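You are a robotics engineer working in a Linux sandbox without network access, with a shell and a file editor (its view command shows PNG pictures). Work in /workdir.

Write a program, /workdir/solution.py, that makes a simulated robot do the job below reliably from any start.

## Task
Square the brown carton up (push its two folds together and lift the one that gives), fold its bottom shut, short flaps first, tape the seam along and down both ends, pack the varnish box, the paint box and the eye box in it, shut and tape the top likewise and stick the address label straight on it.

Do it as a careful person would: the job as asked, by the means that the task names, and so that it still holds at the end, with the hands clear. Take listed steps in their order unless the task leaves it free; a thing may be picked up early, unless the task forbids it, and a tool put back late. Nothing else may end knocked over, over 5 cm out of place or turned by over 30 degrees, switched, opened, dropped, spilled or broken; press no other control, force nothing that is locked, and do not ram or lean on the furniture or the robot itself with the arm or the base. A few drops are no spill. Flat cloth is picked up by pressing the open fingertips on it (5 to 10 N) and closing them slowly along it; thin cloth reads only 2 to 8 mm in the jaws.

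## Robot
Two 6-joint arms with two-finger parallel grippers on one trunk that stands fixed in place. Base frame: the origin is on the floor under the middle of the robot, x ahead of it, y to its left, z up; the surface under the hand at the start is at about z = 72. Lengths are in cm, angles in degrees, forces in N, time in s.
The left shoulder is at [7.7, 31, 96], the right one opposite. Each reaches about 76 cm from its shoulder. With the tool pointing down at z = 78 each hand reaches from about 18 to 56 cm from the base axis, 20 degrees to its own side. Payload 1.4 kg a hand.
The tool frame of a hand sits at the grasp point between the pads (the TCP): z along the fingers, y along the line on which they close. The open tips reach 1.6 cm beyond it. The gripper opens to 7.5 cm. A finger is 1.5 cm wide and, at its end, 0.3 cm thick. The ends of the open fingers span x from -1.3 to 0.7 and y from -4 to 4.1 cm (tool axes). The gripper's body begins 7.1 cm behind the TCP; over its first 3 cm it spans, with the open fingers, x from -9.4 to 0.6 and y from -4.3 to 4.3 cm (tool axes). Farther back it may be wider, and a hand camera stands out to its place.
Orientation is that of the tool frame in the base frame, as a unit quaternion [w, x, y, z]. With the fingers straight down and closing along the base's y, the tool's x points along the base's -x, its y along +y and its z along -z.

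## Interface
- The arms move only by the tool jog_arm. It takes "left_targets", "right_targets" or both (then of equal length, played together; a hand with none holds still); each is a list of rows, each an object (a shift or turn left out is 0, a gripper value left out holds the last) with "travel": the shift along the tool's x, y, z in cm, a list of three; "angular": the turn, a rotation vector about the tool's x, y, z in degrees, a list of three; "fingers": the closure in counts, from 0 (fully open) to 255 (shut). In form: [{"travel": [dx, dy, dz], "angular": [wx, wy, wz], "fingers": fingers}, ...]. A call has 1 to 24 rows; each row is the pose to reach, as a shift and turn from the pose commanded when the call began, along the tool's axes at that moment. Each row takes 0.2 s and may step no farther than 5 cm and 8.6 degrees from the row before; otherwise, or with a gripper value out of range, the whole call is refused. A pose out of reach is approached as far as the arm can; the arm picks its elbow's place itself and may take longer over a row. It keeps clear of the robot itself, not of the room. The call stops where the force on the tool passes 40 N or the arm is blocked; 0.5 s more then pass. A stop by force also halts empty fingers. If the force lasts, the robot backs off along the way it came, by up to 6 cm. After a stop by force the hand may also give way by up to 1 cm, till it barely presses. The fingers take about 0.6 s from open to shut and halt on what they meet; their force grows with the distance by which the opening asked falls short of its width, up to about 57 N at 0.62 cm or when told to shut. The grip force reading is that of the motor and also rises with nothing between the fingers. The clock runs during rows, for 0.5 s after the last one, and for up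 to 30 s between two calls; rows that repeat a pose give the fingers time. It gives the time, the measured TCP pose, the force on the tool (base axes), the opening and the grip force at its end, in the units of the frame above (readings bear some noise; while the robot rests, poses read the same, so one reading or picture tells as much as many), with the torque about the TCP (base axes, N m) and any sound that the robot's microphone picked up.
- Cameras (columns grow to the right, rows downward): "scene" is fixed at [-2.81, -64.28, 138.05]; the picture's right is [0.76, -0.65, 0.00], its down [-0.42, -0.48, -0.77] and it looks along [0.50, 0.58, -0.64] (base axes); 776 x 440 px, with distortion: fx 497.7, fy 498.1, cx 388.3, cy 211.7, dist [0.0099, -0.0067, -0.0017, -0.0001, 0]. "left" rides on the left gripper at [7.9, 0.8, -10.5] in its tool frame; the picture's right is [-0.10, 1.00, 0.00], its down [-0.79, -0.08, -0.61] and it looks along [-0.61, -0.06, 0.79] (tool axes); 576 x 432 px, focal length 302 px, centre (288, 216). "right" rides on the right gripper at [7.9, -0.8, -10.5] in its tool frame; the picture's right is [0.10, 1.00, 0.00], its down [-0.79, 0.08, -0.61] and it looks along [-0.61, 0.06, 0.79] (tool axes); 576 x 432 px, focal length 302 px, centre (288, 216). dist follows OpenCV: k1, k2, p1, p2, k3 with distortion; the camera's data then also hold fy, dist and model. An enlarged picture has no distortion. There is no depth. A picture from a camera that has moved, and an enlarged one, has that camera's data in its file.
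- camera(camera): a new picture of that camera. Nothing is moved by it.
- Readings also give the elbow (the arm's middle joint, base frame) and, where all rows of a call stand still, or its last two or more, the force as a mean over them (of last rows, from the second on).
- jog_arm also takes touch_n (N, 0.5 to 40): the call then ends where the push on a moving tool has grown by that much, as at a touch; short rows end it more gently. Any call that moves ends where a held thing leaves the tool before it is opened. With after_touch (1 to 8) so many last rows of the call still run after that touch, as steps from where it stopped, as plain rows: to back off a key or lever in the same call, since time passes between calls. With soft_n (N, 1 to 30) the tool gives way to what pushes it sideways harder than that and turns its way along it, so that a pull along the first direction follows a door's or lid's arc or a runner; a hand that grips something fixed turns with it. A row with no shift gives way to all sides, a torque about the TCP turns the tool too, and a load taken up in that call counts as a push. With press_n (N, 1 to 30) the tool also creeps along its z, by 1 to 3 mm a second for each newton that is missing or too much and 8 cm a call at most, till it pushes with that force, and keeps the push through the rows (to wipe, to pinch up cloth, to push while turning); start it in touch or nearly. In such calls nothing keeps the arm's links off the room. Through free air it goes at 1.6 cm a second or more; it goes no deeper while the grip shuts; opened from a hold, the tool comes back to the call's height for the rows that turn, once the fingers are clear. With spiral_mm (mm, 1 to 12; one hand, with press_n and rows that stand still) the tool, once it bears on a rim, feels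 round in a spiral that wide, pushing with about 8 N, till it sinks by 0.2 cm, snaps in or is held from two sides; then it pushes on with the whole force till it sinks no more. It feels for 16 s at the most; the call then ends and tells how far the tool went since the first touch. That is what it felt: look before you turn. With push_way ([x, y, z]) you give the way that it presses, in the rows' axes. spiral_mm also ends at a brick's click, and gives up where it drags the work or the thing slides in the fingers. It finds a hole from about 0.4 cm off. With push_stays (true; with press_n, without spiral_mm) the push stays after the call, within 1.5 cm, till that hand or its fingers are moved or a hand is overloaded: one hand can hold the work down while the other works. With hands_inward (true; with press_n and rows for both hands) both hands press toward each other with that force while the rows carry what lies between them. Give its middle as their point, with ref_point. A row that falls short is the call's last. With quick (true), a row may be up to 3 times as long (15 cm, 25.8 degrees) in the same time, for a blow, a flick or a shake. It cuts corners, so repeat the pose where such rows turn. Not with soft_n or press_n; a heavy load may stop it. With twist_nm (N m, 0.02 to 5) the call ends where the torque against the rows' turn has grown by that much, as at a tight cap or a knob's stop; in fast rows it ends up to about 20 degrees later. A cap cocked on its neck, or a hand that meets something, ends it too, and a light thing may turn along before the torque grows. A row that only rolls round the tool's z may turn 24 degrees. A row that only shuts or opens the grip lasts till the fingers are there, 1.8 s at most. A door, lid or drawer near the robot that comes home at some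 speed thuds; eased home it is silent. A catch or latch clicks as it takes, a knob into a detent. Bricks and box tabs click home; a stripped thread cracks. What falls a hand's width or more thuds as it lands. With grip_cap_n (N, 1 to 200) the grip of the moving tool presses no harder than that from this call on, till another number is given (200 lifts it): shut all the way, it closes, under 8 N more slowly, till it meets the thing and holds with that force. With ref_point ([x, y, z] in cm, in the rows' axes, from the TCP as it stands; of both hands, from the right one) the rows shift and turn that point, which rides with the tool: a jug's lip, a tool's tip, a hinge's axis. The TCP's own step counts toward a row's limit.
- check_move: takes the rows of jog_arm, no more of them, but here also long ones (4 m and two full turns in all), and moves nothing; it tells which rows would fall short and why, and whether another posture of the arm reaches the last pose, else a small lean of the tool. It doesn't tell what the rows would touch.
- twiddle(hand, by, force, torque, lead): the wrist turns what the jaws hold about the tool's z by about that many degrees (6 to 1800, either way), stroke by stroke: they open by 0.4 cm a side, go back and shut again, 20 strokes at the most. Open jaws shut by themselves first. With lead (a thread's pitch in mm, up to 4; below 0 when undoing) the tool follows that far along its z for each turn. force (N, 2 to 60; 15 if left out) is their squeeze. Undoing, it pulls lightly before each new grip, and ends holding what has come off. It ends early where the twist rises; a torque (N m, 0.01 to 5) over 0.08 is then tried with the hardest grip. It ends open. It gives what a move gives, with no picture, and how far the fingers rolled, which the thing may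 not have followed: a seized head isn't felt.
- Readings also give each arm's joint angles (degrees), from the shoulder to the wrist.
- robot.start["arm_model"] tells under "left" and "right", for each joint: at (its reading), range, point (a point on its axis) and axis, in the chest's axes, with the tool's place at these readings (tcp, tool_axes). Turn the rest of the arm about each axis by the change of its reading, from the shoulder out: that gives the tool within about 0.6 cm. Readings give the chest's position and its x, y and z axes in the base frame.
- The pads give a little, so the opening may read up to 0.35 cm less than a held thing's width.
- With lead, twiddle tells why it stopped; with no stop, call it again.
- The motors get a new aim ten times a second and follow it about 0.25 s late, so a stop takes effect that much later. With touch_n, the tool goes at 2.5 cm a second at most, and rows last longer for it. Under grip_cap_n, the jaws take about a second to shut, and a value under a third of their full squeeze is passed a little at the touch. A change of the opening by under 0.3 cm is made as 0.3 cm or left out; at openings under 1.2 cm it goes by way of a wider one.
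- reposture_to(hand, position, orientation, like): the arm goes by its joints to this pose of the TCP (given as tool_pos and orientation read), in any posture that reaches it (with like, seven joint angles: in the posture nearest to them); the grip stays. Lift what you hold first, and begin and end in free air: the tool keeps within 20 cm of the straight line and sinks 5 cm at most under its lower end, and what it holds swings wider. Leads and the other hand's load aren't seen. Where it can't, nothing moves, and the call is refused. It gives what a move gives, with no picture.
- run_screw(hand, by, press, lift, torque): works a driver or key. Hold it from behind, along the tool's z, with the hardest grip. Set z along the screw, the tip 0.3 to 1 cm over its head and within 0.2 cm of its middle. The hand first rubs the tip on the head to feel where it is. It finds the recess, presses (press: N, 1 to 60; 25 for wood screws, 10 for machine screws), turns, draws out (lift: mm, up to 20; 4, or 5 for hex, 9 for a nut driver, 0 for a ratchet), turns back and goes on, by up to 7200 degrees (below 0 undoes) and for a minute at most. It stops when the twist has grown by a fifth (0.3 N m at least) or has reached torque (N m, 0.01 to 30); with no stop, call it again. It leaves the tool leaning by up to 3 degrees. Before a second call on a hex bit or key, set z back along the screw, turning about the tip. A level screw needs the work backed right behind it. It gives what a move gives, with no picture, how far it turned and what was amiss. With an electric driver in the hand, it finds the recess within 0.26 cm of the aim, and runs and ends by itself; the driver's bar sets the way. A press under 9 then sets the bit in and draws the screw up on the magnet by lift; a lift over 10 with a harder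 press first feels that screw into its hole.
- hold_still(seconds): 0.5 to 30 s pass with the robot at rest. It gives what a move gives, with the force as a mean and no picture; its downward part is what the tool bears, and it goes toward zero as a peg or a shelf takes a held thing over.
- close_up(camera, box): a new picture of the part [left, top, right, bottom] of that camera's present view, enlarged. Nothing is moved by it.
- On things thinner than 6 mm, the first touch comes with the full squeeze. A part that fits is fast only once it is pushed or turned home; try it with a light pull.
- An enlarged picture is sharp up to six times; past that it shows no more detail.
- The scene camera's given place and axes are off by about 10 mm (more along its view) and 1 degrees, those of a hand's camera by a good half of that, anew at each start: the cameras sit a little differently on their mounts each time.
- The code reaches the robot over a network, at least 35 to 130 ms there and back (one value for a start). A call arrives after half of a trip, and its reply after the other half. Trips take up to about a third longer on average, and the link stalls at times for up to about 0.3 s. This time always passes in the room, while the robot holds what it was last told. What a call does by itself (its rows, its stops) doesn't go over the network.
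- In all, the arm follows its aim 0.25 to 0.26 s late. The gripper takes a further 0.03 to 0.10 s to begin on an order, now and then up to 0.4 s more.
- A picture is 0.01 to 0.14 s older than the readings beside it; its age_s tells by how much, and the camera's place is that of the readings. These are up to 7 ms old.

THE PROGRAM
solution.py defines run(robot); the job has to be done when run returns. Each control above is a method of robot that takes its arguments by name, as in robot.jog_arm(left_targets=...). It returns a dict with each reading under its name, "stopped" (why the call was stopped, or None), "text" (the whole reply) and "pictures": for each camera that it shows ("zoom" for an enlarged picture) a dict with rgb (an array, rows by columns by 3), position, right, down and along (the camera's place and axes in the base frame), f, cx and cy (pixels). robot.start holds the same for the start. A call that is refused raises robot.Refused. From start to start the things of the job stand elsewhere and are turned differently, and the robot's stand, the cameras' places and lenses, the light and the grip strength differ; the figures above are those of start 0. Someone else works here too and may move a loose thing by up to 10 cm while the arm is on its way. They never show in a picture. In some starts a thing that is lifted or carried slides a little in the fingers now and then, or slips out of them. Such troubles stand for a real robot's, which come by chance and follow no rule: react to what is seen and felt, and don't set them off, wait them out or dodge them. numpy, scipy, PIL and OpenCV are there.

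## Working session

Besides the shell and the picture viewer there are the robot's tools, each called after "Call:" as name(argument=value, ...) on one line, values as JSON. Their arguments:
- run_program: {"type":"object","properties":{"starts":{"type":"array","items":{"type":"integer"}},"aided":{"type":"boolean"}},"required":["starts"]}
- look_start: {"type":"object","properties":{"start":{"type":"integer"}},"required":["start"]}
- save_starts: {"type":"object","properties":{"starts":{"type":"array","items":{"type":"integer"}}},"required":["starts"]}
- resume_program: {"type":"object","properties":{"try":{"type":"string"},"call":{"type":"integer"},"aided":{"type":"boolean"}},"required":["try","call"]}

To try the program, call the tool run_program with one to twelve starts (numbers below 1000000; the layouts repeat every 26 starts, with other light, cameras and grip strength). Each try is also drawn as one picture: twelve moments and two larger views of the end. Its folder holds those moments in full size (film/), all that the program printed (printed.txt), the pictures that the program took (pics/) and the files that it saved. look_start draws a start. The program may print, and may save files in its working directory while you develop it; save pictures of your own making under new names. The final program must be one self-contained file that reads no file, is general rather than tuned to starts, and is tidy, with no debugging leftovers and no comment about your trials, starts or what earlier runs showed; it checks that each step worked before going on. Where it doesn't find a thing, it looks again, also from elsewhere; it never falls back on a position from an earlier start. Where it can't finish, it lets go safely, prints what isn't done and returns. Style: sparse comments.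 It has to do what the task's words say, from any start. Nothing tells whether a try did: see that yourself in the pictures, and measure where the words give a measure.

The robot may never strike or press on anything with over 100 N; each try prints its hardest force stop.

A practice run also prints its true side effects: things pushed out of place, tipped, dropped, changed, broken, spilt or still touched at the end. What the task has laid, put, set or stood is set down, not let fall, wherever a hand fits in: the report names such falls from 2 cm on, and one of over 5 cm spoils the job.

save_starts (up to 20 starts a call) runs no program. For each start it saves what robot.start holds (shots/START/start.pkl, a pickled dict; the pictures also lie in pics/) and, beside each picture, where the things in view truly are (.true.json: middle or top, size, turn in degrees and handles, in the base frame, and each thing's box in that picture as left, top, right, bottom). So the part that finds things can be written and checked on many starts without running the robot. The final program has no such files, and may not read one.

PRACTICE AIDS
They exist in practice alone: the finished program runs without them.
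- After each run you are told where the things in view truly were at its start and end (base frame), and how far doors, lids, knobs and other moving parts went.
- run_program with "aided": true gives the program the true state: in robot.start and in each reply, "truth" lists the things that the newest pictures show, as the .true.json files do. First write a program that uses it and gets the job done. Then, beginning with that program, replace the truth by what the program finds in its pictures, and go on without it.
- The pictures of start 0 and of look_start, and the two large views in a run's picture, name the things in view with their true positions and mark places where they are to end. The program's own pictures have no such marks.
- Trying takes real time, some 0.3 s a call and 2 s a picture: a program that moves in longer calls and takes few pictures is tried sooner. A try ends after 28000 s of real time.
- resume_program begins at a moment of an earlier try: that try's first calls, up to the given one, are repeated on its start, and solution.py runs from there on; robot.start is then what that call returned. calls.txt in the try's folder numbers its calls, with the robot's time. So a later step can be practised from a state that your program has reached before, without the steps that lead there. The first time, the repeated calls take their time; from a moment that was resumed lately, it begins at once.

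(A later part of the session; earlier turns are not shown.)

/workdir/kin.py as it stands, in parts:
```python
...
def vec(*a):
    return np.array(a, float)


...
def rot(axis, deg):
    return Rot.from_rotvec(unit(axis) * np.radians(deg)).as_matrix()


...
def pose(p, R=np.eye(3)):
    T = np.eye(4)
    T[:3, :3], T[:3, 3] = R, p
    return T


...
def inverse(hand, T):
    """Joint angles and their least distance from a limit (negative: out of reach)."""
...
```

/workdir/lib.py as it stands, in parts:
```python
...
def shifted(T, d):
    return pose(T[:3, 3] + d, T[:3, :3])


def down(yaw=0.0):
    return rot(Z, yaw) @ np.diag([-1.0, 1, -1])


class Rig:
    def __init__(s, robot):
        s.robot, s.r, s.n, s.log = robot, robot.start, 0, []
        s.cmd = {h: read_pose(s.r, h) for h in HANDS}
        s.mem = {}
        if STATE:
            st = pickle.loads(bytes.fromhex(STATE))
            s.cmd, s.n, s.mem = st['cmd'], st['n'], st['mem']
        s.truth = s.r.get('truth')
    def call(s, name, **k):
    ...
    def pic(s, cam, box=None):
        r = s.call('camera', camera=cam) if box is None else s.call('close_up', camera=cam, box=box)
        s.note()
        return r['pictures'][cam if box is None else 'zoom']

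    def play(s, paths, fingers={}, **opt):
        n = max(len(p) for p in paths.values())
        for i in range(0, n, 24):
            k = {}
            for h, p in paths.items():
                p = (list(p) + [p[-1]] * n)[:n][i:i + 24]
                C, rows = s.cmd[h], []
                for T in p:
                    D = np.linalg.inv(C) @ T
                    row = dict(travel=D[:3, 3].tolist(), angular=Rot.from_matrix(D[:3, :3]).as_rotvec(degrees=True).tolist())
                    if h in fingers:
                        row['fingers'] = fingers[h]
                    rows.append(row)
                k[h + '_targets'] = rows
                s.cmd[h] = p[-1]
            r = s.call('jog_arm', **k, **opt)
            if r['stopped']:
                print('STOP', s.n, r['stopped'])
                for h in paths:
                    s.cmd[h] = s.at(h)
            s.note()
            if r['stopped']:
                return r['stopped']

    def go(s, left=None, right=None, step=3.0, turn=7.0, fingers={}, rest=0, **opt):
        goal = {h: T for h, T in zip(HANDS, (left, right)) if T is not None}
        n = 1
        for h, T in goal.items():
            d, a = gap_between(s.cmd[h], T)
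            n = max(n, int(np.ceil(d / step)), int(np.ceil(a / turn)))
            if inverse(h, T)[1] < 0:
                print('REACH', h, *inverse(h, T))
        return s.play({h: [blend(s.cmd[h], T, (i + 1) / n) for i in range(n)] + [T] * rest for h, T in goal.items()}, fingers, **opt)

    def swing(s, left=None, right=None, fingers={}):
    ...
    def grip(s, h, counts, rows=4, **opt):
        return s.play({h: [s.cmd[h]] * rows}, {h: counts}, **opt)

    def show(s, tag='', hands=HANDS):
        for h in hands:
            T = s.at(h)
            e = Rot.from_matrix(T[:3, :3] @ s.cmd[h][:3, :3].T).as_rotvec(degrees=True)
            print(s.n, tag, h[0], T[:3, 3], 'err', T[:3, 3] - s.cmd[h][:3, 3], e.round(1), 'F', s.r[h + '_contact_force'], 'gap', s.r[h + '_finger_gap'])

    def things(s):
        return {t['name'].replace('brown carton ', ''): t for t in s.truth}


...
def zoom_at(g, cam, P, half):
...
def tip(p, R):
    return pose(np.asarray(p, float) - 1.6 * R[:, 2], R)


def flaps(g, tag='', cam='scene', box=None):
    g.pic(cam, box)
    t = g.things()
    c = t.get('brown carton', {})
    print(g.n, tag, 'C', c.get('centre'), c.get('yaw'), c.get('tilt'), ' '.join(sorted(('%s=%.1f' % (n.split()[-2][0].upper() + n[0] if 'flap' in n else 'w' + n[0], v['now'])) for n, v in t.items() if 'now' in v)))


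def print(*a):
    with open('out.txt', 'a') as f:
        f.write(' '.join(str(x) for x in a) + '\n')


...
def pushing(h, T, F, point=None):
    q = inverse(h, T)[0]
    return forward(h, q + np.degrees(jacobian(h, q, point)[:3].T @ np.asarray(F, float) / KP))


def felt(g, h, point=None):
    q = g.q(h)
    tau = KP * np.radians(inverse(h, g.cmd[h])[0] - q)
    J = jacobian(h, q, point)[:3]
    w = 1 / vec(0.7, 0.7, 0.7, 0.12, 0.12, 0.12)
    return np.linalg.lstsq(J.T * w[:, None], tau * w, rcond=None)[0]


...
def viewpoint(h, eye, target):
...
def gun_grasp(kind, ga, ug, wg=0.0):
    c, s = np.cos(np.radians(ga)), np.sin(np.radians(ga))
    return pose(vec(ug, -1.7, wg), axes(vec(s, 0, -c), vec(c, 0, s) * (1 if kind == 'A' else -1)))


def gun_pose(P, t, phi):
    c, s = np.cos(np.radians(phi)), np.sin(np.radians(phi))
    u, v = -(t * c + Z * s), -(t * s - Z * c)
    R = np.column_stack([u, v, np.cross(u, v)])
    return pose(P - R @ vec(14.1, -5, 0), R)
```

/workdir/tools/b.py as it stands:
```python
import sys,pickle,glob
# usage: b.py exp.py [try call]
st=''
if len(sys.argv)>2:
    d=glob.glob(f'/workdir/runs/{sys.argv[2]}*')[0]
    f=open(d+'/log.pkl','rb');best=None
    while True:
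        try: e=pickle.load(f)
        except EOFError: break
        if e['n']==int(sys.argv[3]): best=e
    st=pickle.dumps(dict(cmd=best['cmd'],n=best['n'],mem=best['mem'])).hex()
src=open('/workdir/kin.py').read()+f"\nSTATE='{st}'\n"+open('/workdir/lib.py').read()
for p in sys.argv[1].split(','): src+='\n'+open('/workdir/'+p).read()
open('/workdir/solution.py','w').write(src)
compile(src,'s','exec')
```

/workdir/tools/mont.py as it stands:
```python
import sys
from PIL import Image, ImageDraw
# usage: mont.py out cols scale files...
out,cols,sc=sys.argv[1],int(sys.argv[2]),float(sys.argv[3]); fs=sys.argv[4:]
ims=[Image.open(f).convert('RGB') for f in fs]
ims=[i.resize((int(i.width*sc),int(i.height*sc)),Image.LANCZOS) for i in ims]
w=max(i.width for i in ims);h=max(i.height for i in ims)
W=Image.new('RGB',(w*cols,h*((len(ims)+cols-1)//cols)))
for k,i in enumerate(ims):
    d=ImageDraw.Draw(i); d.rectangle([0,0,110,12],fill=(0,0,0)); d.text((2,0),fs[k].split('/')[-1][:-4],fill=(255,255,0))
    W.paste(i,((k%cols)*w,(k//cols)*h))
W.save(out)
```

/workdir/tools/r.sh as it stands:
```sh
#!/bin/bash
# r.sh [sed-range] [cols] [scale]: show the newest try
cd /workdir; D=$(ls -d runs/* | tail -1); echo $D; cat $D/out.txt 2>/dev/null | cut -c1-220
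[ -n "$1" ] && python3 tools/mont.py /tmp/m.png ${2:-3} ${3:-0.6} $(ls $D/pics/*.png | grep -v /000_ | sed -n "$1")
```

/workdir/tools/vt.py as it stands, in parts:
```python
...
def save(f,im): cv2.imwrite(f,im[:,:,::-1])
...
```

```bash
cd /workdir; tools/r.sh; python3 tools/mont.py /tmp/m.png 3 0.7 $(ls runs/018*/pics/*zoom.png)
```

```text
runs/018_start25
11 near r [ 42.86 -23.49  98.15] err [-0.43 -0.28 -3.05] [-0.1  5.7  0.3] F [-2.0, -1.8, -2.6] gap 2.18
   roller [ 43.03 -34.08  80.16] felt [-3.47  2.07  6.72]
    [42.2, -28.7, 94.6] -94.0 90 [38.8, -19.5, 72.2] ['red tape gun'] None
REACH right [ 25.43  21.16 164.98 -97.67 116.45 -38.94] -9.670692606116233
14 press r [ 42.73 -23.43  94.54] err [-0.04  0.03  1.78] [-0.5  2.   0.5] F [1.3, -0.6, -4.8] gap 2.18
   roller [ 41.72 -33.76  76.43] felt [13.39 -5.69 -6.09]
    [41.9, -28.7, 91.1] -98.0 86 [38.8, -19.5, 72.2] ['red tape gun'] None
REACH right [ 25.43  23.22 166.39 -88.77 118.15 -31.22] -0.7660693881897771
17 press r [ 41.61 -24.15  91.27] err [0.55 0.1  3.81] [-1.6 -2.3  1.1] F [1.2, -0.6, -1.0] gap 2.18
   roller [ 38.23 -34.06  73.21] felt [ 17.22  -9.26 -17.61]
    [40.2, -29.2, 88.0] -106.0 80 [38.8, -19.5, 72.5] ['red tape gun'] None
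20 roll r [ 41.69 -16.48  91.5 ] err [-0.07 -0.34  2.55] [-1.3  0.   1. ] F [-2.6, -2.0, -0.1] gap 2.18
   roller [ 39.02 -26.3   73.27] felt [ 9.29 -3.5  -7.64]
    [40.6, -21.8, 88.3] -103.0 82 [38.8, -19.5, 72.2] ['red tape gun'] None
23 roll r [ 41.35 -21.36  93.99] err [1.16 0.13 5.53] [-1.5 -5.8 -0.2] F [1.8, 1.5, 1.2] gap 2.18
   roller [ 37.62 -25.11  73.8 ] felt [ 50.33 -12.85 -65.17]
    [39.7, -25.4, 89.4] -117.0 79 [38.8, -19.5, 72.2] ['red tape gun'] None
27 lift r [ 42.06 -18.34  98.88] err [-1.22 -4.02 -4.29] [-10.7  11.8  -6.3] F [-2.2, -13.7, -12.7] gap 2.18
   roller [ 39.75 -20.88  78.29] felt [ 24.68  -2.42 -14.24]
    [40.4, -22.5, 93.6] -116.0 83 [38.8, -19.5, 72.2] ['red tape gun'] None
30 tilt r [ 43.15 -21.39 103.34] err [-0.32  0.14 -0.03] [-3.6  5.  -0.1] F [2.9, 1.9, -4.8] gap 2.18
   roller [ 44.51 -14.31  83.75] felt [ 43.52  14.83 -29.16]
    [43.0, -22.5, 95.9] 69.0 92 [38.8, -19.5, 72.2] ['red tape gun'] None
33 tilt r [ 43.44 -26.45 103.23] err [-0.02  0.09 -0.01] [-2.2  5.5  0. ] F [1.6, 2.0, -3.7] gap 2.18
   roller [ 44.65 -14.72  86.01] felt [22.23 12.31 -9.64]
    [43.5, -25.8, 95.7] 83.0 93 [38.8, -19.5, 72.2] ['red tape gun'] None
36 up r [ 42.92 -26.49 107.77] err [-0.24  0.07 -0.92] [-2.2  6.   0.1] F [0.0, 0.3, -5.9] gap 2.18
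   roller [ 44.06 -14.73  90.56] felt [17.7   9.9  -7.49]
    [43.0, -25.9, 100.2] 83.0 93 [38.8, -19.5, 72.2] ['red tape gun'] None
```

View /tmp/m.png

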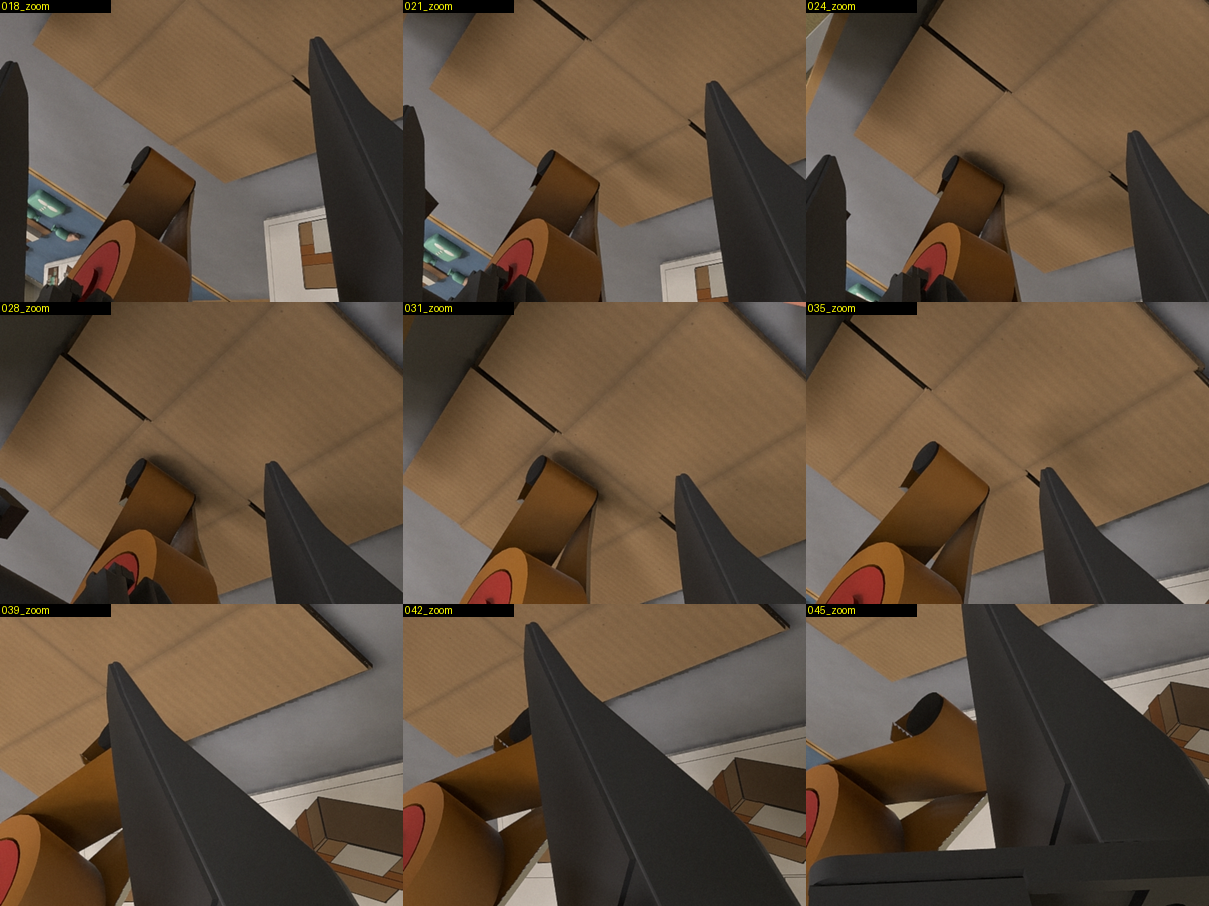

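```bash
cd /workdir; python3 - <<'E'
s=open('lib.py').read()
s=s.replace("""        n = max(len(p) for p in paths.values())
        for i in range(0, n, 24):""","""        n = max(len(p) for p in paths.values())
        for h, p in paths.items():
            for T in p:
                if inverse(h, T)[1] < 0:
                    print('REACH', h, T[:3, 3], *inverse(h, T))
                    raise Halt
        for i in range(0, n, 24):""")
s=s.replace("""            if inverse(h, T)[1] < 0:
                print('REACH', h, *inverse(h, T))
        return s.play""","""        return s.play""")
s=s.replace("class Rig:","class Halt(Exception):\n    pass\n\n\nclass Rig:")
open('lib.py','w').write(s)
E
cat > exp/e1.py <<'E'
def run(robot):
    g = Rig(robot)
    G = pose([40.2, -59.9, 74.9], rot(Z, 10))
    H = gun_grasp('A', 25, -8, -0.7)
    T = G @ H; T[:3, :3] = rot(Z, 5) @ T[:3, :3]
    print(inverse('right', T))
    g.swing(right=shifted(T, [0, 0, 12]), left=viewpoint('left', vec(45, 12, 98), vec(36, -30, 76)))
    g.go(right=T, step=2, rest=2)
    g.grip('right', 255, 6); g.show('shut', ['right']); g.pic('scene'); print(g.things().get('red tape gun'))
    g.go(right=shifted(T, [0, 0, 14]), step=1.5, rest=3); g.show('up', ['right'])
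    def at(y, z, phi, F=0, x=39):
        G = gun_pose(vec(x, y, z), Y, phi)
        T = pushing('right', G @ H, [0, 0, 6.5], (G @ vec(2, 0, 0, 1))[:3])
        return pushing('right', T, [0, 0, -F], vec(x, y, z))
    def rep(tag):
        g.show(tag, ['right']); P = (g.at('right') @ np.linalg.inv(H) @ vec(14.1, -5, 0, 1))[:3]; print('   roller', P, 'felt', felt(g, 'right', P)); zoom_at(g, 'left', P, 90)
        t = g.things(); c = t.get('red tape gun', {}); print('   ', c.get('centre'), c.get('yaw'), c.get('tilt'), t.get('brown carton', {}).get('centre'), [k for k in t if 'tape' in k])
    g.swing(right=at(-34, 82, 60))
    g.go(right=at(-34, 77, 60), step=1.5, rest=2); rep('near')
    g.go(right=at(-34, 74.0, 60, 6), step=1, rest=2); rep('press')
    g.go(right=at(-34, 74.0, 60, 16), step=1, rest=2); rep('press')
    g.go(right=at(-26, 74.0, 60, 16), step=1, rest=2); rep('roll')
    g.go(right=at(-20, 74.0, 60, 16), step=1, rest=2); rep('roll')
    g.go(right=at(-15, 74.0, 90, 16), step=1, rest=2); rep('roll'); g.pic('scene')
    g.go(right=at(-12, 78, 90), step=1, rest=2); rep('lift')
    g.go(right=at(-12, 80, 115), step=1, rest=2); rep('tilt')
    g.go(right=at(-12, 85, 115), step=1, rest=2); rep('up'); g.pic('scene')
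E
python3 tools/b.py exp/e1.py
```

```text
(no output)
```

Call:
run_program(starts=[25], aided=true)

```text
start 25: the program ran to its end; ended at 45 s after 36 calls; force stops 0; side effects: order gun is still touched; picture: runs/019_start25/film.png
truly, at the start (base frame, cm): brown carton middle [38.8, -19.5, 72.2], turned -90.0 degrees; varnish box middle [27.7, -1.8, 74.1], turned -62.0 degrees; brown carton inside top [34.3, -19.5, 79.8], turned -90.0 degrees; paint box middle [38.4, -1.2, 73.6], turned -148.0 degrees; eye box middle [38.5, 21.2, 73.4], turned 71.0 degrees; address label middle [50.3, 7.0, 79.5], turned -90.0 degrees; brown carton left bottom flap middle [30.3, -16.5, 72.8], turned to 0.0 degrees (shut 90.0, open 0.0); brown carton front bottom flap middle [29.9, -19.5, 72.2], turned to 0.0 degrees (shut 90.0, open 0.0); brown carton left wall middle [38.8, -16.5, 72.8], turned to 2.0 degrees (shut 90.0, open 0.0); brown carton back bottom flap middle [29.9, -34.5, 73.1], turned to 0.0 degrees (shut 90.0, open 0.0); brown carton back wall middle [38.8, -34.5, 73.1], turned to 178.0 degrees (shut 90.0, open 0.0); brown carton left top flap middle [47.3, -16.5, 72.8], turned to 0.0 degrees (shut 90.0, open 0.0); brown carton right bottom flap middle [30.3, -37.5, 72.4], turned to -0.0 degrees (shut 90.0, open 0.0); brown carton front top flap middle [47.7, -19.5, 72.2], turned to 0.0 degrees (shut 90.0, open 0.0); brown carton right wall middle [38.8, -37.5, 72.4], turned to 2.0 degrees (shut 90.0, open 0.0); brown carton back top flap middle [47.7, -34.5, 73.1], turned to 0.0 degrees (shut 90.0, open 0.0)
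truly, at the end (base frame, cm): brown carton middle [38.8, -19.5, 72.2], turned -90.0 degrees; varnish box middle [27.7, -1.8, 74.1], turned -62.0 degrees; brown carton inside top [34.3, -19.5, 79.8], turned -90.0 degrees; paint box middle [38.4, -1.2, 73.6], turned -148.0 degrees; address label middle [50.3, 7.0, 79.5], turned -90.0 degrees; red tape gun middle [39.7, -23.2, 96.2], turned 87.0 degrees; label feeder middle [52.9, 7.0, 75.7], turned -90.0 degrees; brown carton left wall middle [38.8, -16.5, 72.8], turned to 2.0 degrees (shut 90.0, open 0.0); brown carton left top flap middle [47.3, -16.5, 72.8], turned to 0.0 degrees (shut 90.0, open 0.0); brown carton left bottom flap middle [30.3, -16.5, 72.8], turned to 0.0 degrees (shut 90.0, open 0.0); brown carton front top flap middle [47.7, -19.5, 72.2], turned to 0.0 degrees (shut 90.0, open 0.0); brown carton front bottom flap middle [29.9, -19.5, 72.2], turned to 0.0 degrees (shut 90.0, open 0.0); brown carton back wall middle [38.8, -34.5, 73.1], turned to 178.0 degrees (shut 90.0, open 0.0); brown carton back top flap middle [47.7, -34.5, 73.1], turned to 0.0 degrees (shut 90.0, open 0.0); brown carton back bottom flap middle [29.9, -34.5, 73.1], turned to 0.0 degrees (shut 90.0, open 0.0); brown carton right wall middle [38.8, -37.5, 72.4], turned to 2.0 degrees (shut 90.0, open 0.0)
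truly, parts that move: brown carton left bottom flap turns from 90 (shut) to 0 (open) degrees: 0 at the start, 0 to 0 on the way, 0 at the end; brown carton front bottom flap turns from 90 (shut) to 0 (open) degrees: 0 at the start, 0 to 0 on the way, 0 at the end; brown carton left wall turns from 90 (shut) to 0 (open) degrees: 2 at the start, 2 to 2 on the way, 2 at the end; brown carton back bottom flap turns from 90 (shut) to 0 (open) degrees: 0 at the start, 0 to 0 on the way, 0 at the end; brown carton back wall turns from 90 (shut) to 0 (open) degrees: 178 at the start, 178 to 178 on the way, 178 at the end; brown carton left top flap turns from 90 (shut) to 0 (open) degrees: 0 at the start, 0 to 0 on the way, 0 at the end; brown carton right bottom flap turns from 90 (shut) to 0 (open) degrees: -0 at the start, -0 to -0 on the way, -0 at the end; brown carton front top flap turns from 90 (shut) to 0 (open) degrees: 0 at the start, 0 to 0 on the way, 0 at the end
```

```bash
cd /workdir; tools/r.sh; python3 tools/mont.py /tmp/m.png 3 0.7 $(ls runs/019*/pics/*zoom.png)
```

```text
runs/019_start25
(array([-65.96,  48.46, 103.19,  24.16,  65.33,  99.96]), np.float64(18.042438732987947))
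3 shut r [ 32.91 -63.69  74.65] err [ 0.29 -0.73  0.45] [-1.7 -0.3 -0.3] F [0.6, 0.0, 2.3] gap 2.18
{'name': 'red tape gun', 'centre': [39.5, -58.1, 74.9], 'size': [30.7, 12.5, 5.8], 'yaw': 18.0, 'tilt': 1, 'foot_top_z': [72.0, 77.9], 'handles': [[31.2, -62.6, 74.9]]}
5 up r [ 31.7  -62.51  85.67] err [-0.92  0.45 -2.53] [ 1.4  4.3 -0.4] F [0.7, 0.4, -5.0] gap 2.18
8 near r [ 40.32 -25.82  99.37] err [-0.55  0.29 -1.97] [1.3 3.8 1.4] F [-0.1, -1.3, -2.1] gap 2.18
   roller [ 40.65 -33.71  78.46] felt [ 0.52 -0.73  3.38]
    [39.4, -31.5, 93.8] -87.0 92 [38.8, -19.5, 72.2] ['red tape gun']
11 press r [ 39.41 -25.77  94.21] err [-0.44  0.12 -0.96] [0.6 2.3 0.3] F [-0.5, -1.7, -0.9] gap 2.18
   roller [ 38.21 -33.55  73.28] felt [ 2.   -1.29 -0.32]
    [38.2, -31.5, 88.9] -93.0 88 [38.8, -19.5, 72.5] ['red tape gun']
14 press r [ 39.24 -25.88  93.98] err [2.02 0.01 3.63] [-1.1 -7.6 -0.5] F [1.3, -0.8, 8.0] gap 2.18
   roller [ 38.05 -33.57  73.02] felt [-0.03 -0.3  -7.46]
    [38.1, -31.7, 88.8] -93.0 89 [38.8, -19.5, 72.5] ['red tape gun']
17 roll r [ 38.05 -19.8   92.38] err [-0.21 -2.34  1.07] [-8.1 -0.7 -1.7] F [-1.7, -3.8, 3.8] gap 2.18
   roller [ 35.38 -29.74  72.54] felt [-1.84  3.06 -2.72]
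    [36.7, -26.5, 88.4] -97.0 85 [38.8, -19.5, 72.5] ['red tape gun']
20 roll r [ 38.65 -13.11  92.62] err [ 0.01 -2.09  1.16] [-7.7 -1.2 -1.4] F [-1.1, -3.9, 4.9] gap 2.18
   roller [ 36.54 -22.62  72.5 ] felt [-0.8   1.76 -4.09]
    [37.6, -19.8, 88.5] -94.0 86 [38.8, -19.5, 72.2] ['red tape gun']
23 roll r [ 39.07 -21.31  95.76] err [ 3.69 -0.18  6.  ] [ -2.1 -12.9  -2.5] F [-0.9, 0.8, 15.3] gap 2.18
   roller [ 37.63 -23.04  73.52] felt [  1.54   1.97 -15.57]
    [37.6, -25.6, 89.5] -102.0 87 [38.8, -19.5, 72.2] ['red tape gun']
27 lift r [ 40.06 -15.27 101.22] err [-1.17 -0.52 -3.11] [-2.7  5.4  1.1] F [-1.7, -2.6, -5.1] gap 2.18
   roller [ 40.3  -11.35  79.21] felt [-0.34 -0.95  4.68]
    [39.2, -18.0, 93.4] -80.0 91 [38.8, -19.5, 72.2] ['red tape gun']
30 tilt r [ 40.58 -23.91 100.1 ] err [-0.92 -0.06 -3.79] [-1.8  7.4 -0.2] F [2.8, 1.5, -3.8] gap 2.18
   roller [ 40.81 -11.39  81.58] felt [-3.1  -3.78  8.05]
    [39.8, -23.1, 91.6] 88.0 91 [38.8, -19.5, 72.2] ['red tape gun']
33 up r [ 40.44 -24.06 104.76] err [-0.74 -0.19 -4.21] [-1.7  7.2 -0.2] F [0.1, 1.4, -6.2] gap 2.18
   roller [ 40.75 -11.51  86.26] felt [-3.95 -4.45  8.66]
    [39.7, -23.2, 96.2] 87.0 91 [38.8, -19.5, 72.2] ['red tape gun']
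```

View /tmp/m.png

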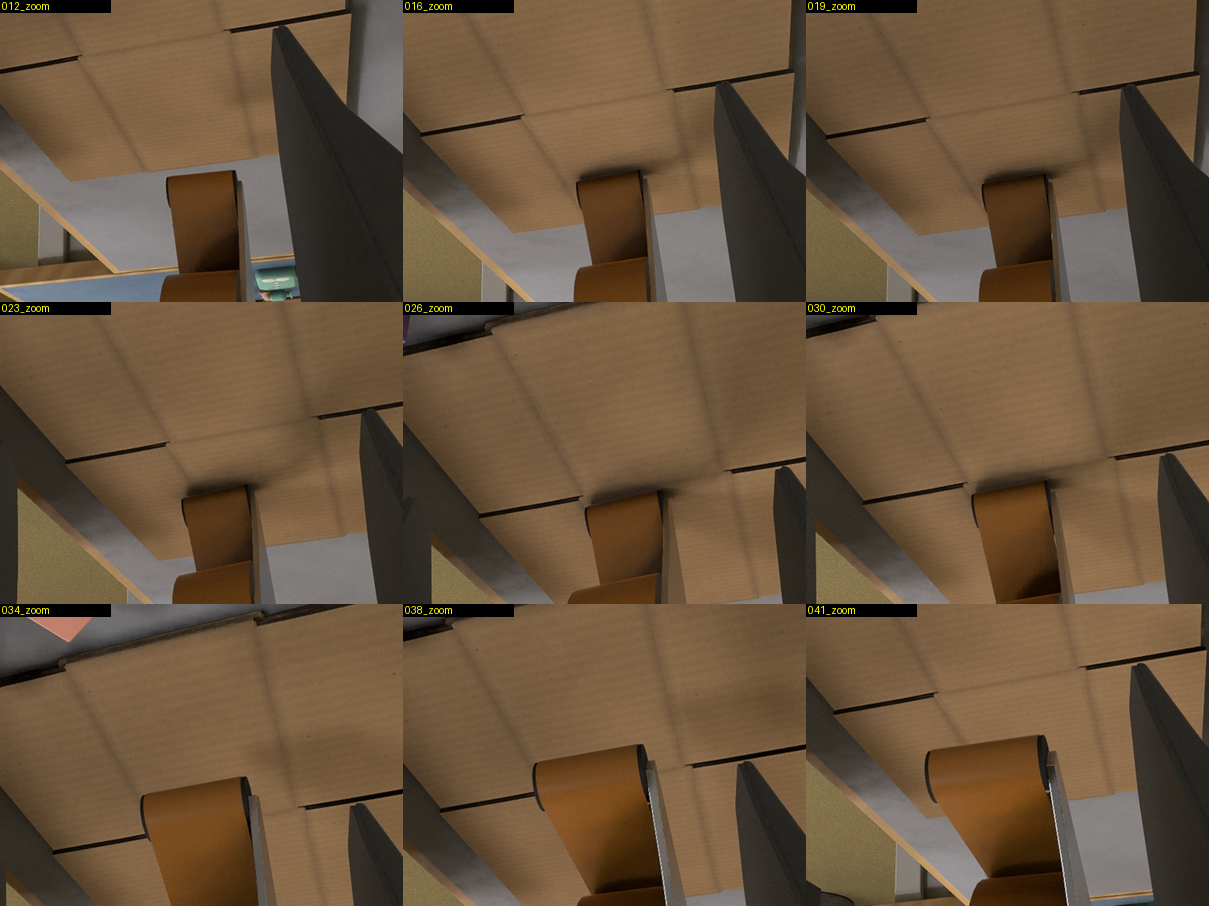

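```bash
cd /workdir; python3 - <<'E'
import glob
from PIL import Image
fs=sorted(glob.glob('runs/019*/pics/*scene.png'))[-2:]
W=Image.new('RGB',(1400,600))
for i,f in enumerate(fs):
    W.paste(Image.open(f).crop((200,120,550,420)).resize((700,600),Image.LANCZOS),(700*i,0))
W.save('/tmp/m.png')
E
```

```text
(no output)
```

View /tmp/m.png

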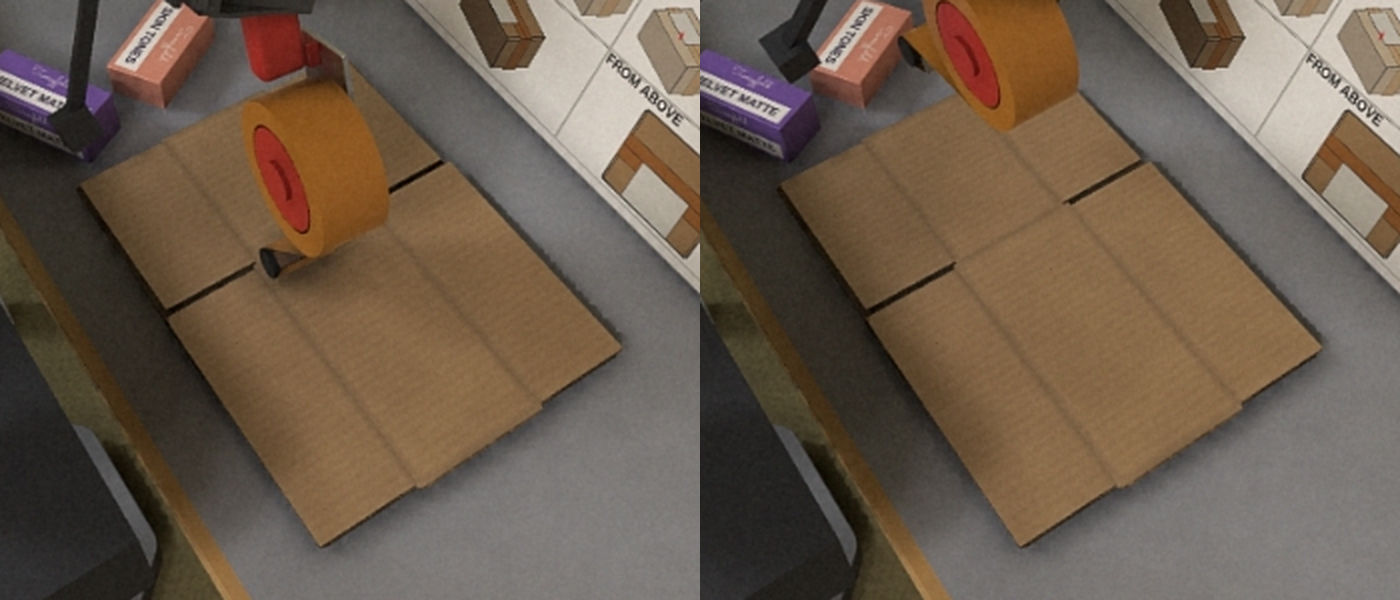

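```bash
cd /workdir; cat > exp/e1.py <<'E'
def run(robot):
    g = Rig(robot)
    H = gun_grasp('A', 25, -8, -0.7)
    G = pose([42, -22, 86], rot(Z, 85))
    g.swing(right=G @ H)
    P = (g.at('right') @ np.linalg.inv(H) @ vec(13, -4, 0, 1))[:3]
    for d in [(0, 2, 21), (-12, 12, 14), (-16, 8, 10), (8, 14, 14)]:
        try:
            g.swing(left=viewpoint('left', P + d, P + vec(0, 0, 0)))
        except Halt:
            continue
        g.pic('left', [288 - 70, 216 - 52, 288 + 70, 216 + 52])
E
python3 tools/b.py exp/e1.py 019 33
```

```text
(no output)
```

Call:
resume_program(try="019_start25", call=33, aided=true)

```text
start 25: the program ran to its end; ended at 60 s after 9 calls; force stops 0; side effects: order gun is still touched; picture: runs/020_start25/film.png
truly, at the start (base frame, cm): brown carton middle [38.8, -19.5, 72.2], turned -90.0 degrees; varnish box middle [27.7, -1.8, 74.1], turned -62.0 degrees; brown carton inside top [34.3, -19.5, 79.8], turned -90.0 degrees; paint box middle [38.4, -1.2, 73.6], turned -148.0 degrees; eye box middle [38.5, 21.2, 73.4], turned 71.0 degrees; address label middle [50.3, 7.0, 79.5], turned -90.0 degrees; brown carton left bottom flap middle [30.3, -16.5, 72.8], turned to 0.0 degrees (shut 90.0, open 0.0); brown carton front bottom flap middle [29.9, -19.5, 72.2], turned to 0.0 degrees (shut 90.0, open 0.0); brown carton left wall middle [38.8, -16.5, 72.8], turned to 2.0 degrees (shut 90.0, open 0.0); brown carton back bottom flap middle [29.9, -34.5, 73.1], turned to 0.0 degrees (shut 90.0, open 0.0); brown carton back wall middle [38.8, -34.5, 73.1], turned to 178.0 degrees (shut 90.0, open 0.0); brown carton left top flap middle [47.3, -16.5, 72.8], turned to 0.0 degrees (shut 90.0,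 open 0.0); brown carton right bottom flap middle [30.3, -37.5, 72.4], turned to -0.0 degrees (shut 90.0, open 0.0); brown carton front top flap middle [47.7, -19.5, 72.2], turned to 0.0 degrees (shut 90.0, open 0.0); brown carton right wall middle [38.8, -37.5, 72.4], turned to 2.0 degrees (shut 90.0, open 0.0); brown carton back top flap middle [47.7, -34.5, 73.1], turned to 0.0 degrees (shut 90.0, open 0.0)
truly, at the end (base frame, cm): brown carton middle [38.8, -19.5, 72.2], turned -90.0 degrees; varnish box middle [27.7, -1.8, 74.1], turned -62.0 degrees; brown carton inside top [34.3, -19.5, 79.8], turned -90.0 degrees; paint box middle [38.4, -1.2, 73.6], turned -148.0 degrees; eye box middle [38.5, 21.2, 73.4], turned 71.0 degrees; address label middle [50.3, 7.0, 79.5], turned -90.0 degrees; red tape gun middle [40.6, -23.3, 83.7], turned 91.0 degrees; brown carton back wall middle [38.8, -34.5, 73.1], turned to 178.0 degrees (shut 90.0, open 0.0); brown carton back top flap middle [47.7, -34.5, 73.1], turned to 0.0 degrees (shut 90.0, open 0.0); brown carton right wall middle [38.8, -37.5, 72.4], turned to 2.0 degrees (shut 90.0, open 0.0); brown carton right top flap middle [47.3, -37.5, 72.4], turned to 0.0 degrees (shut 90.0, open 0.0); label feeder middle [52.9, 7.0, 75.7], turned -90.0 degrees; brown carton front top flap middle [47.7, -19.5, 72.2], turned to 0.0 degrees (shut 90.0, open 0.0); brown carton back bottom flap middle [29.9, -34.5, 73.1], turned to 0.0 degrees (shut 90.0, open 0.0); brown carton right bottom flap middle [30.3, -37.5, 72.4], turned to 0.0 degrees (shut 90.0, open 0.0); brown carton left wall middle [38.8, -16.5, 72.8], turned to 2.0 degrees (shut 90.0, open 0.0)
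truly, parts that move: brown carton left bottom flap turns from 90 (shut) to 0 (open) degrees: 0 at the start, 0 to 0 on the way, 0 at the end; brown carton front bottom flap turns from 90 (shut) to 0 (open) degrees: 0 at the start, 0 to 0 on the way, 0 at the end; brown carton left wall turns from 90 (shut) to 0 (open) degrees: 2 at the start, 2 to 2 on the way, 2 at the end; brown carton back bottom flap turns from 90 (shut) to 0 (open) degrees: 0 at the start, 0 to 0 on the way, 0 at the end; brown carton back wall turns from 90 (shut) to 0 (open) degrees: 178 at the start, 178 to 178 on the way, 178 at the end; brown carton left top flap turns from 90 (shut) to 0 (open) degrees: 0 at the start, 0 to 0 on the way, 0 at the end; brown carton right bottom flap turns from 90 (shut) to 0 (open) degrees: -0 at the start, -0 to -0 on the way, 0 at the end; brown carton front top flap turns from 90 (shut) to 0 (open) degrees: 0 at the start, 0 to 0 on the way, 0 at the end
```

```bash
cd /workdir; tools/r.sh; python3 tools/mont.py /tmp/m.png 2 1 $(ls runs/020*/pics/*zoom.png)
```

```text
runs/020_start25
```

View /tmp/m.png

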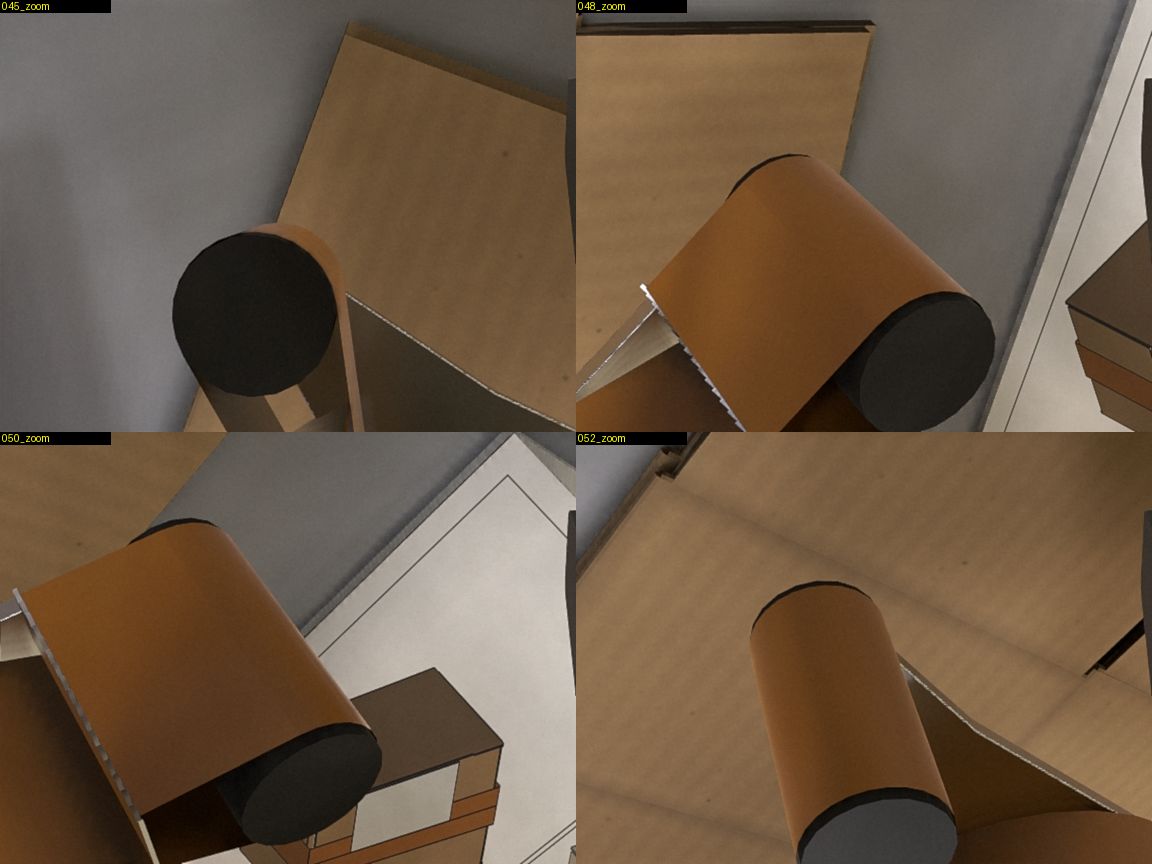

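```bash
cd /workdir; cat > exp/e1.py <<'E'
def run(robot):
    g = Rig(robot)
    H = gun_grasp('A', 25, -8, -0.7)
    def at(y, z, phi, F=0, x=39, t=Y):
        G = gun_pose(vec(x, y, z), t, phi)
        T = pushing('right', G @ H, [0, 0, 5], (G @ vec(2, 0, 0, 1))[:3])
        return pushing('right', T, [0, 0, -F], vec(x, y, z))
    def rep(tag):
        g.show(tag, ['right']); P = (g.at('right') @ np.linalg.inv(H) @ vec(14.1, -5, 0, 1))[:3]; print('   roller', P, 'felt', felt(g, 'right', P)); zoom_at(g, 'scene', P, 60)
        t = g.things(); c = t.get('red tape gun', {}); print('   ', c.get('centre'), c.get('yaw'), c.get('tilt'), t.get('brown carton', {}).get('centre'), [k for k in t if 'tape' in k])
    for phi, ya, yb in [(125, -20, -12), (122, -12, -22), (25, -36, -28)]:
        g.swing(right=at(ya, 78, phi))
        g.go(right=at(ya, 74, phi, 9), step=1, rest=5); rep('press')
        g.go(right=at(yb, 74, phi, 9), step=0.5, rest=2); rep('roll')
        g.go(right=at(yb, 80, phi), step=1, rest=2); rep('lift')
E
python3 tools/b.py exp/e1.py 019 33
```

```text
(no output)
```

Call:
resume_program(try="019_start25", call=33, aided=true)

```text
start 25: the program ran to its end; ended at 85 s after 30 calls; force stops 0; side effects: order gun is still touched; picture: runs/021_start25/film.png
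truly, at the start (base frame, cm): brown carton middle [38.8, -19.5, 72.2], turned -90.0 degrees; varnish box middle [27.7, -1.8, 74.1], turned -62.0 degrees; brown carton inside top [34.3, -19.5, 79.8], turned -90.0 degrees; paint box middle [38.4, -1.2, 73.6], turned -148.0 degrees; eye box middle [38.5, 21.2, 73.4], turned 71.0 degrees; address label middle [50.3, 7.0, 79.5], turned -90.0 degrees; brown carton left bottom flap middle [30.3, -16.5, 72.8], turned to 0.0 degrees (shut 90.0, open 0.0); brown carton front bottom flap middle [29.9, -19.5, 72.2], turned to 0.0 degrees (shut 90.0, open 0.0); brown carton left wall middle [38.8, -16.5, 72.8], turned to 2.0 degrees (shut 90.0, open 0.0); brown carton back bottom flap middle [29.9, -34.5, 73.1], turned to 0.0 degrees (shut 90.0, open 0.0); brown carton back wall middle [38.8, -34.5, 73.1], turned to 178.0 degrees (shut 90.0, open 0.0); brown carton left top flap middle [47.3, -16.5, 72.8], turned to 0.0 degrees (shut 90.0, open 0.0); brown carton right bottom flap middle [30.3, -37.5, 72.4], turned to -0.0 degrees (shut 90.0, open 0.0); brown carton front top flap middle [47.7, -19.5, 72.2], turned to 0.0 degrees (shut 90.0, open 0.0); brown carton right wall middle [38.8, -37.5, 72.4], turned to 2.0 degrees (shut 90.0, open 0.0); brown carton back top flap middle [47.7, -34.5, 73.1], turned to 0.0 degrees (shut 90.0, open 0.0)
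truly, at the end (base frame, cm): brown carton middle [38.8, -19.5, 72.2], turned -90.0 degrees; varnish box middle [27.7, -1.8, 74.1], turned -62.0 degrees; brown carton inside top [34.3, -19.5, 79.8], turned -90.0 degrees; paint box middle [38.4, -1.2, 73.6], turned -148.0 degrees; eye box middle [38.5, 21.2, 73.4], turned 71.0 degrees; address label middle [50.3, 7.0, 79.5], turned -90.0 degrees; red tape gun middle [38.3, -17.9, 90.8], turned -93.0 degrees; brown carton left wall middle [38.8, -16.5, 72.8], turned to 2.0 degrees (shut 90.0, open 0.0); label feeder middle [52.9, 7.0, 75.7], turned -90.0 degrees; brown carton left top flap middle [47.3, -16.5, 72.8], turned to -0.0 degrees (shut 90.0, open 0.0); brown carton left bottom flap middle [30.3, -16.5, 72.8], turned to -0.0 degrees (shut 90.0, open 0.0); brown carton front top flap middle [47.7, -19.5, 72.2], turned to 0.0 degrees (shut 90.0, open 0.0); brown carton front bottom flap middle [29.9, -19.5, 72.2], turned to 0.0 degrees (shut 90.0, open 0.0); brown carton back wall middle [38.8, -34.5, 73.1], turned to 178.0 degrees (shut 90.0, open 0.0); brown carton back top flap middle [47.7, -34.5, 73.1], turned to 0.4 degrees (shut 90.0, open 0.0); brown carton back bottom flap middle [29.9, -34.5, 73.1], turned to 0.0 degrees (shut 90.0, open 0.0)
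truly, parts that move: brown carton left bottom flap turns from 90 (shut) to 0 (open) degrees: 0 at the start, 0 to 0 on the way, -0 at the end; brown carton front bottom flap turns from 90 (shut) to 0 (open) degrees: 0 at the start, 0 to 0 on the way, 0 at the end; brown carton left wall turns from 90 (shut) to 0 (open) degrees: 2 at the start, 2 to 2 on the way, 2 at the end; brown carton back bottom flap turns from 90 (shut) to 0 (open) degrees: 0 at the start, 0 to 0 on the way, 0 at the end; brown carton back wall turns from 90 (shut) to 0 (open) degrees: 178 at the start, 178 to 178 on the way, 178 at the end; brown carton left top flap turns from 90 (shut) to 0 (open) degrees: 0 at the start, 0 to 0 on the way, -0 at the end; brown carton right bottom flap turns from 90 (shut) to 0 (open) degrees: -0 at the start, -0 to -0 on the way, 0 at the end; brown carton front top flap turns from 90 (shut) to 0 (open) degrees: 0 at the start, 0 to 0 on the way, 0 at the end
```

```bash
cd /workdir; tools/r.sh; python3 tools/mont.py /tmp/m.png 3 0.55 $(ls runs/021*/pics/*zoom.png)
```

```text
runs/021_start25
35 press r [ 40.13 -35.47  91.26] err [0.53 0.98 2.03] [ 6.1 -2.   1.2] F [0.9, -0.5, 7.6] gap 2.18
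   roller [ 39.8  -20.39  74.76] felt [ 1.03  0.02 -6.48]
    [39.4, -32.6, 83.5] 91.0 90 [38.8, -19.5, 72.2] ['red tape gun']
38 roll r [ 40.03 -27.32  91.07] err [1.36 0.79 3.01] [ 5.9 -4.7  0.4] F [2.2, -2.2, 5.6] gap 2.18
   roller [ 39.55 -12.08  74.72] felt [ 1.33  0.56 -6.6 ]
    [39.3, -24.8, 83.3] 92.0 90 [38.8, -19.5, 72.2] ['red tape gun']
41 lift r [ 39.77 -27.38  96.23] err [-1.19 -0.24 -3.39] [-0.6  6.3 -0.7] F [0.5, 0.1, -6.6] gap 2.18
   roller [ 39.22 -11.91  80.1 ] felt [-2.19 -3.92  6.51]
    [38.7, -25.0, 88.0] 93.0 89 [38.8, -19.5, 72.2] ['red tape gun']
45 press r [ 40.   -26.35  91.84] err [1.57 0.9  3.3 ] [ 5.8 -5.6  0.1] F [-0.5, -1.2, 6.9] gap 2.18
   roller [ 39.57 -11.95  74.74] felt [ 0.76 -0.06 -6.02]
    [39.2, -24.3, 83.9] 92.0 90 [38.8, -19.5, 72.2] ['red tape gun']
48 roll r [ 39.49 -35.46  91.23] err [-0.06  2.1   1.23] [ 8.8 -0.4  2. ] F [-0.8, 2.4, 4.2] gap 2.18
   roller [ 38.4  -20.38  74.77] felt [-2.75 -4.81 -2.58]
    [38.4, -32.5, 83.5] 95.0 88 [38.8, -19.5, 72.2] ['red tape gun']
51 lift r [ 39.79 -36.41  96.67] err [-0.81  0.06 -2.85] [ 0.6  4.6 -1.1] F [0.6, 0.7, -6.4] gap 2.18
   roller [ 39.18 -21.92  79.65] felt [-4.2  -5.12  8.67]
    [38.7, -34.1, 88.5] 94.0 88 [38.8, -19.5, 72.2] ['red tape gun']
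55 press r [ 40.24 -16.35  86.01] err [-0.27 -0.54  0.16] [-4.4  1.5 -0.1] F [-1.5, -0.8, 3.1] gap 2.18
   roller [ 40.57 -33.73  71.95] felt [-2.19  2.17 -1.53]
    [39.4, -23.7, 84.8] -90.0 89 [38.8, -19.5, 72.5] ['red tape gun']
58 roll r [40.17 -9.02 85.66] err [-0.39 -1.76  0.38] [-7.1  1.7 -1.5] F [0.1, -4.3, 1.7] gap 2.18
   roller [ 39.86 -26.56  71.8 ] felt [-3.5   3.72 -0.99]
    [39.3, -16.7, 84.7] -91.0 88 [38.8, -19.5, 72.2] ['red tape gun']
61 lift r [ 39.23 -10.49  90.44] err [-0.13 -0.27 -3.65] [-0.   5.2  2.3] F [-0.2, -0.1, -9.9] gap 2.18
   roller [ 37.72 -30.11  79.84] felt [-0.97  7.95  7.83]
    [38.3, -17.9, 90.8] -93.0 85 [38.8, -19.5, 72.2] ['red tape gun']
```

View /tmp/m.png

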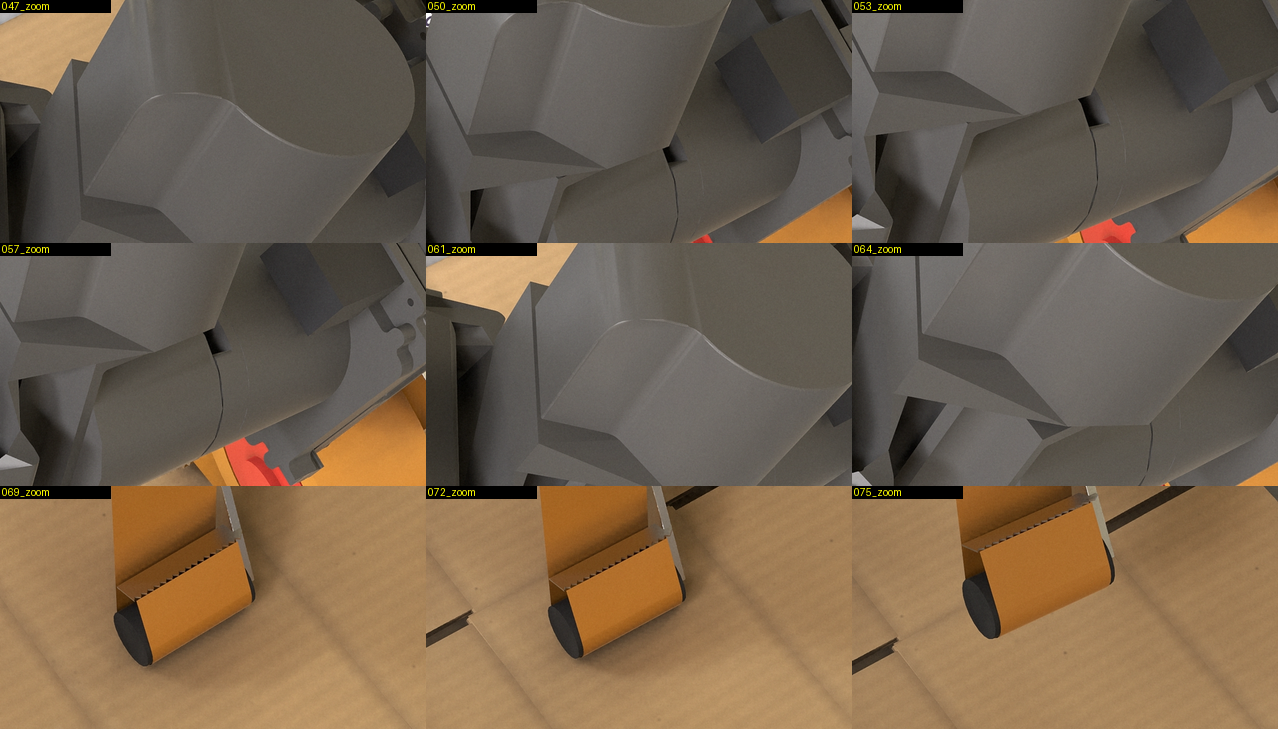

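```bash
cd /workdir
cat > exp/e1.py <<'E'
def run(robot):
    g = Rig(robot)
    RL, RR = rot(X, -33) @ rot(Y, -8) @ down(0), rot(X, 28) @ rot(Y, -12) @ down(0)
    x, y = 38.5, -28.4
    box = [300, 100, 400, 160]
    def corner(a, r=14.3):
        return vec(x, y - r * np.cos(np.radians(a)), 72.3 + r * np.sin(np.radians(a)))
    def st(tag, **k):
        flaps(g, tag, **k); print('   ', felt(g, 'right'), g.at('right')[:3, 3] + 1.6 * g.at('right')[:3, 2])
    for a in [80, 98]:
        g.go(right=tip(corner(a, 13), RR), step=1.5, rest=1); st(a, box=box)
    g.go(left=shifted(g.cmd['left'], [-2, 8, 14]), step=2); st('left off')
    p = corner(122, 13)
    g.go(right=tip(p, RR), step=1.5, rest=1); st(122)
    for a in [140, 152]:
        g.go(right=tip([x, p[1], 72.3 + 15 * np.sin(np.radians(a)) - 1.2], RR), step=1.5, rest=1); st(a)
    g.go(right=tip([x, p[1] - 6, 93], RR), step=1, rest=1); st('free')
    g.call('hold_still', seconds=5); st('later', box=box)
E
python3 tools/b.py exp/e1.py 014 37
```

```text
(no output)
```

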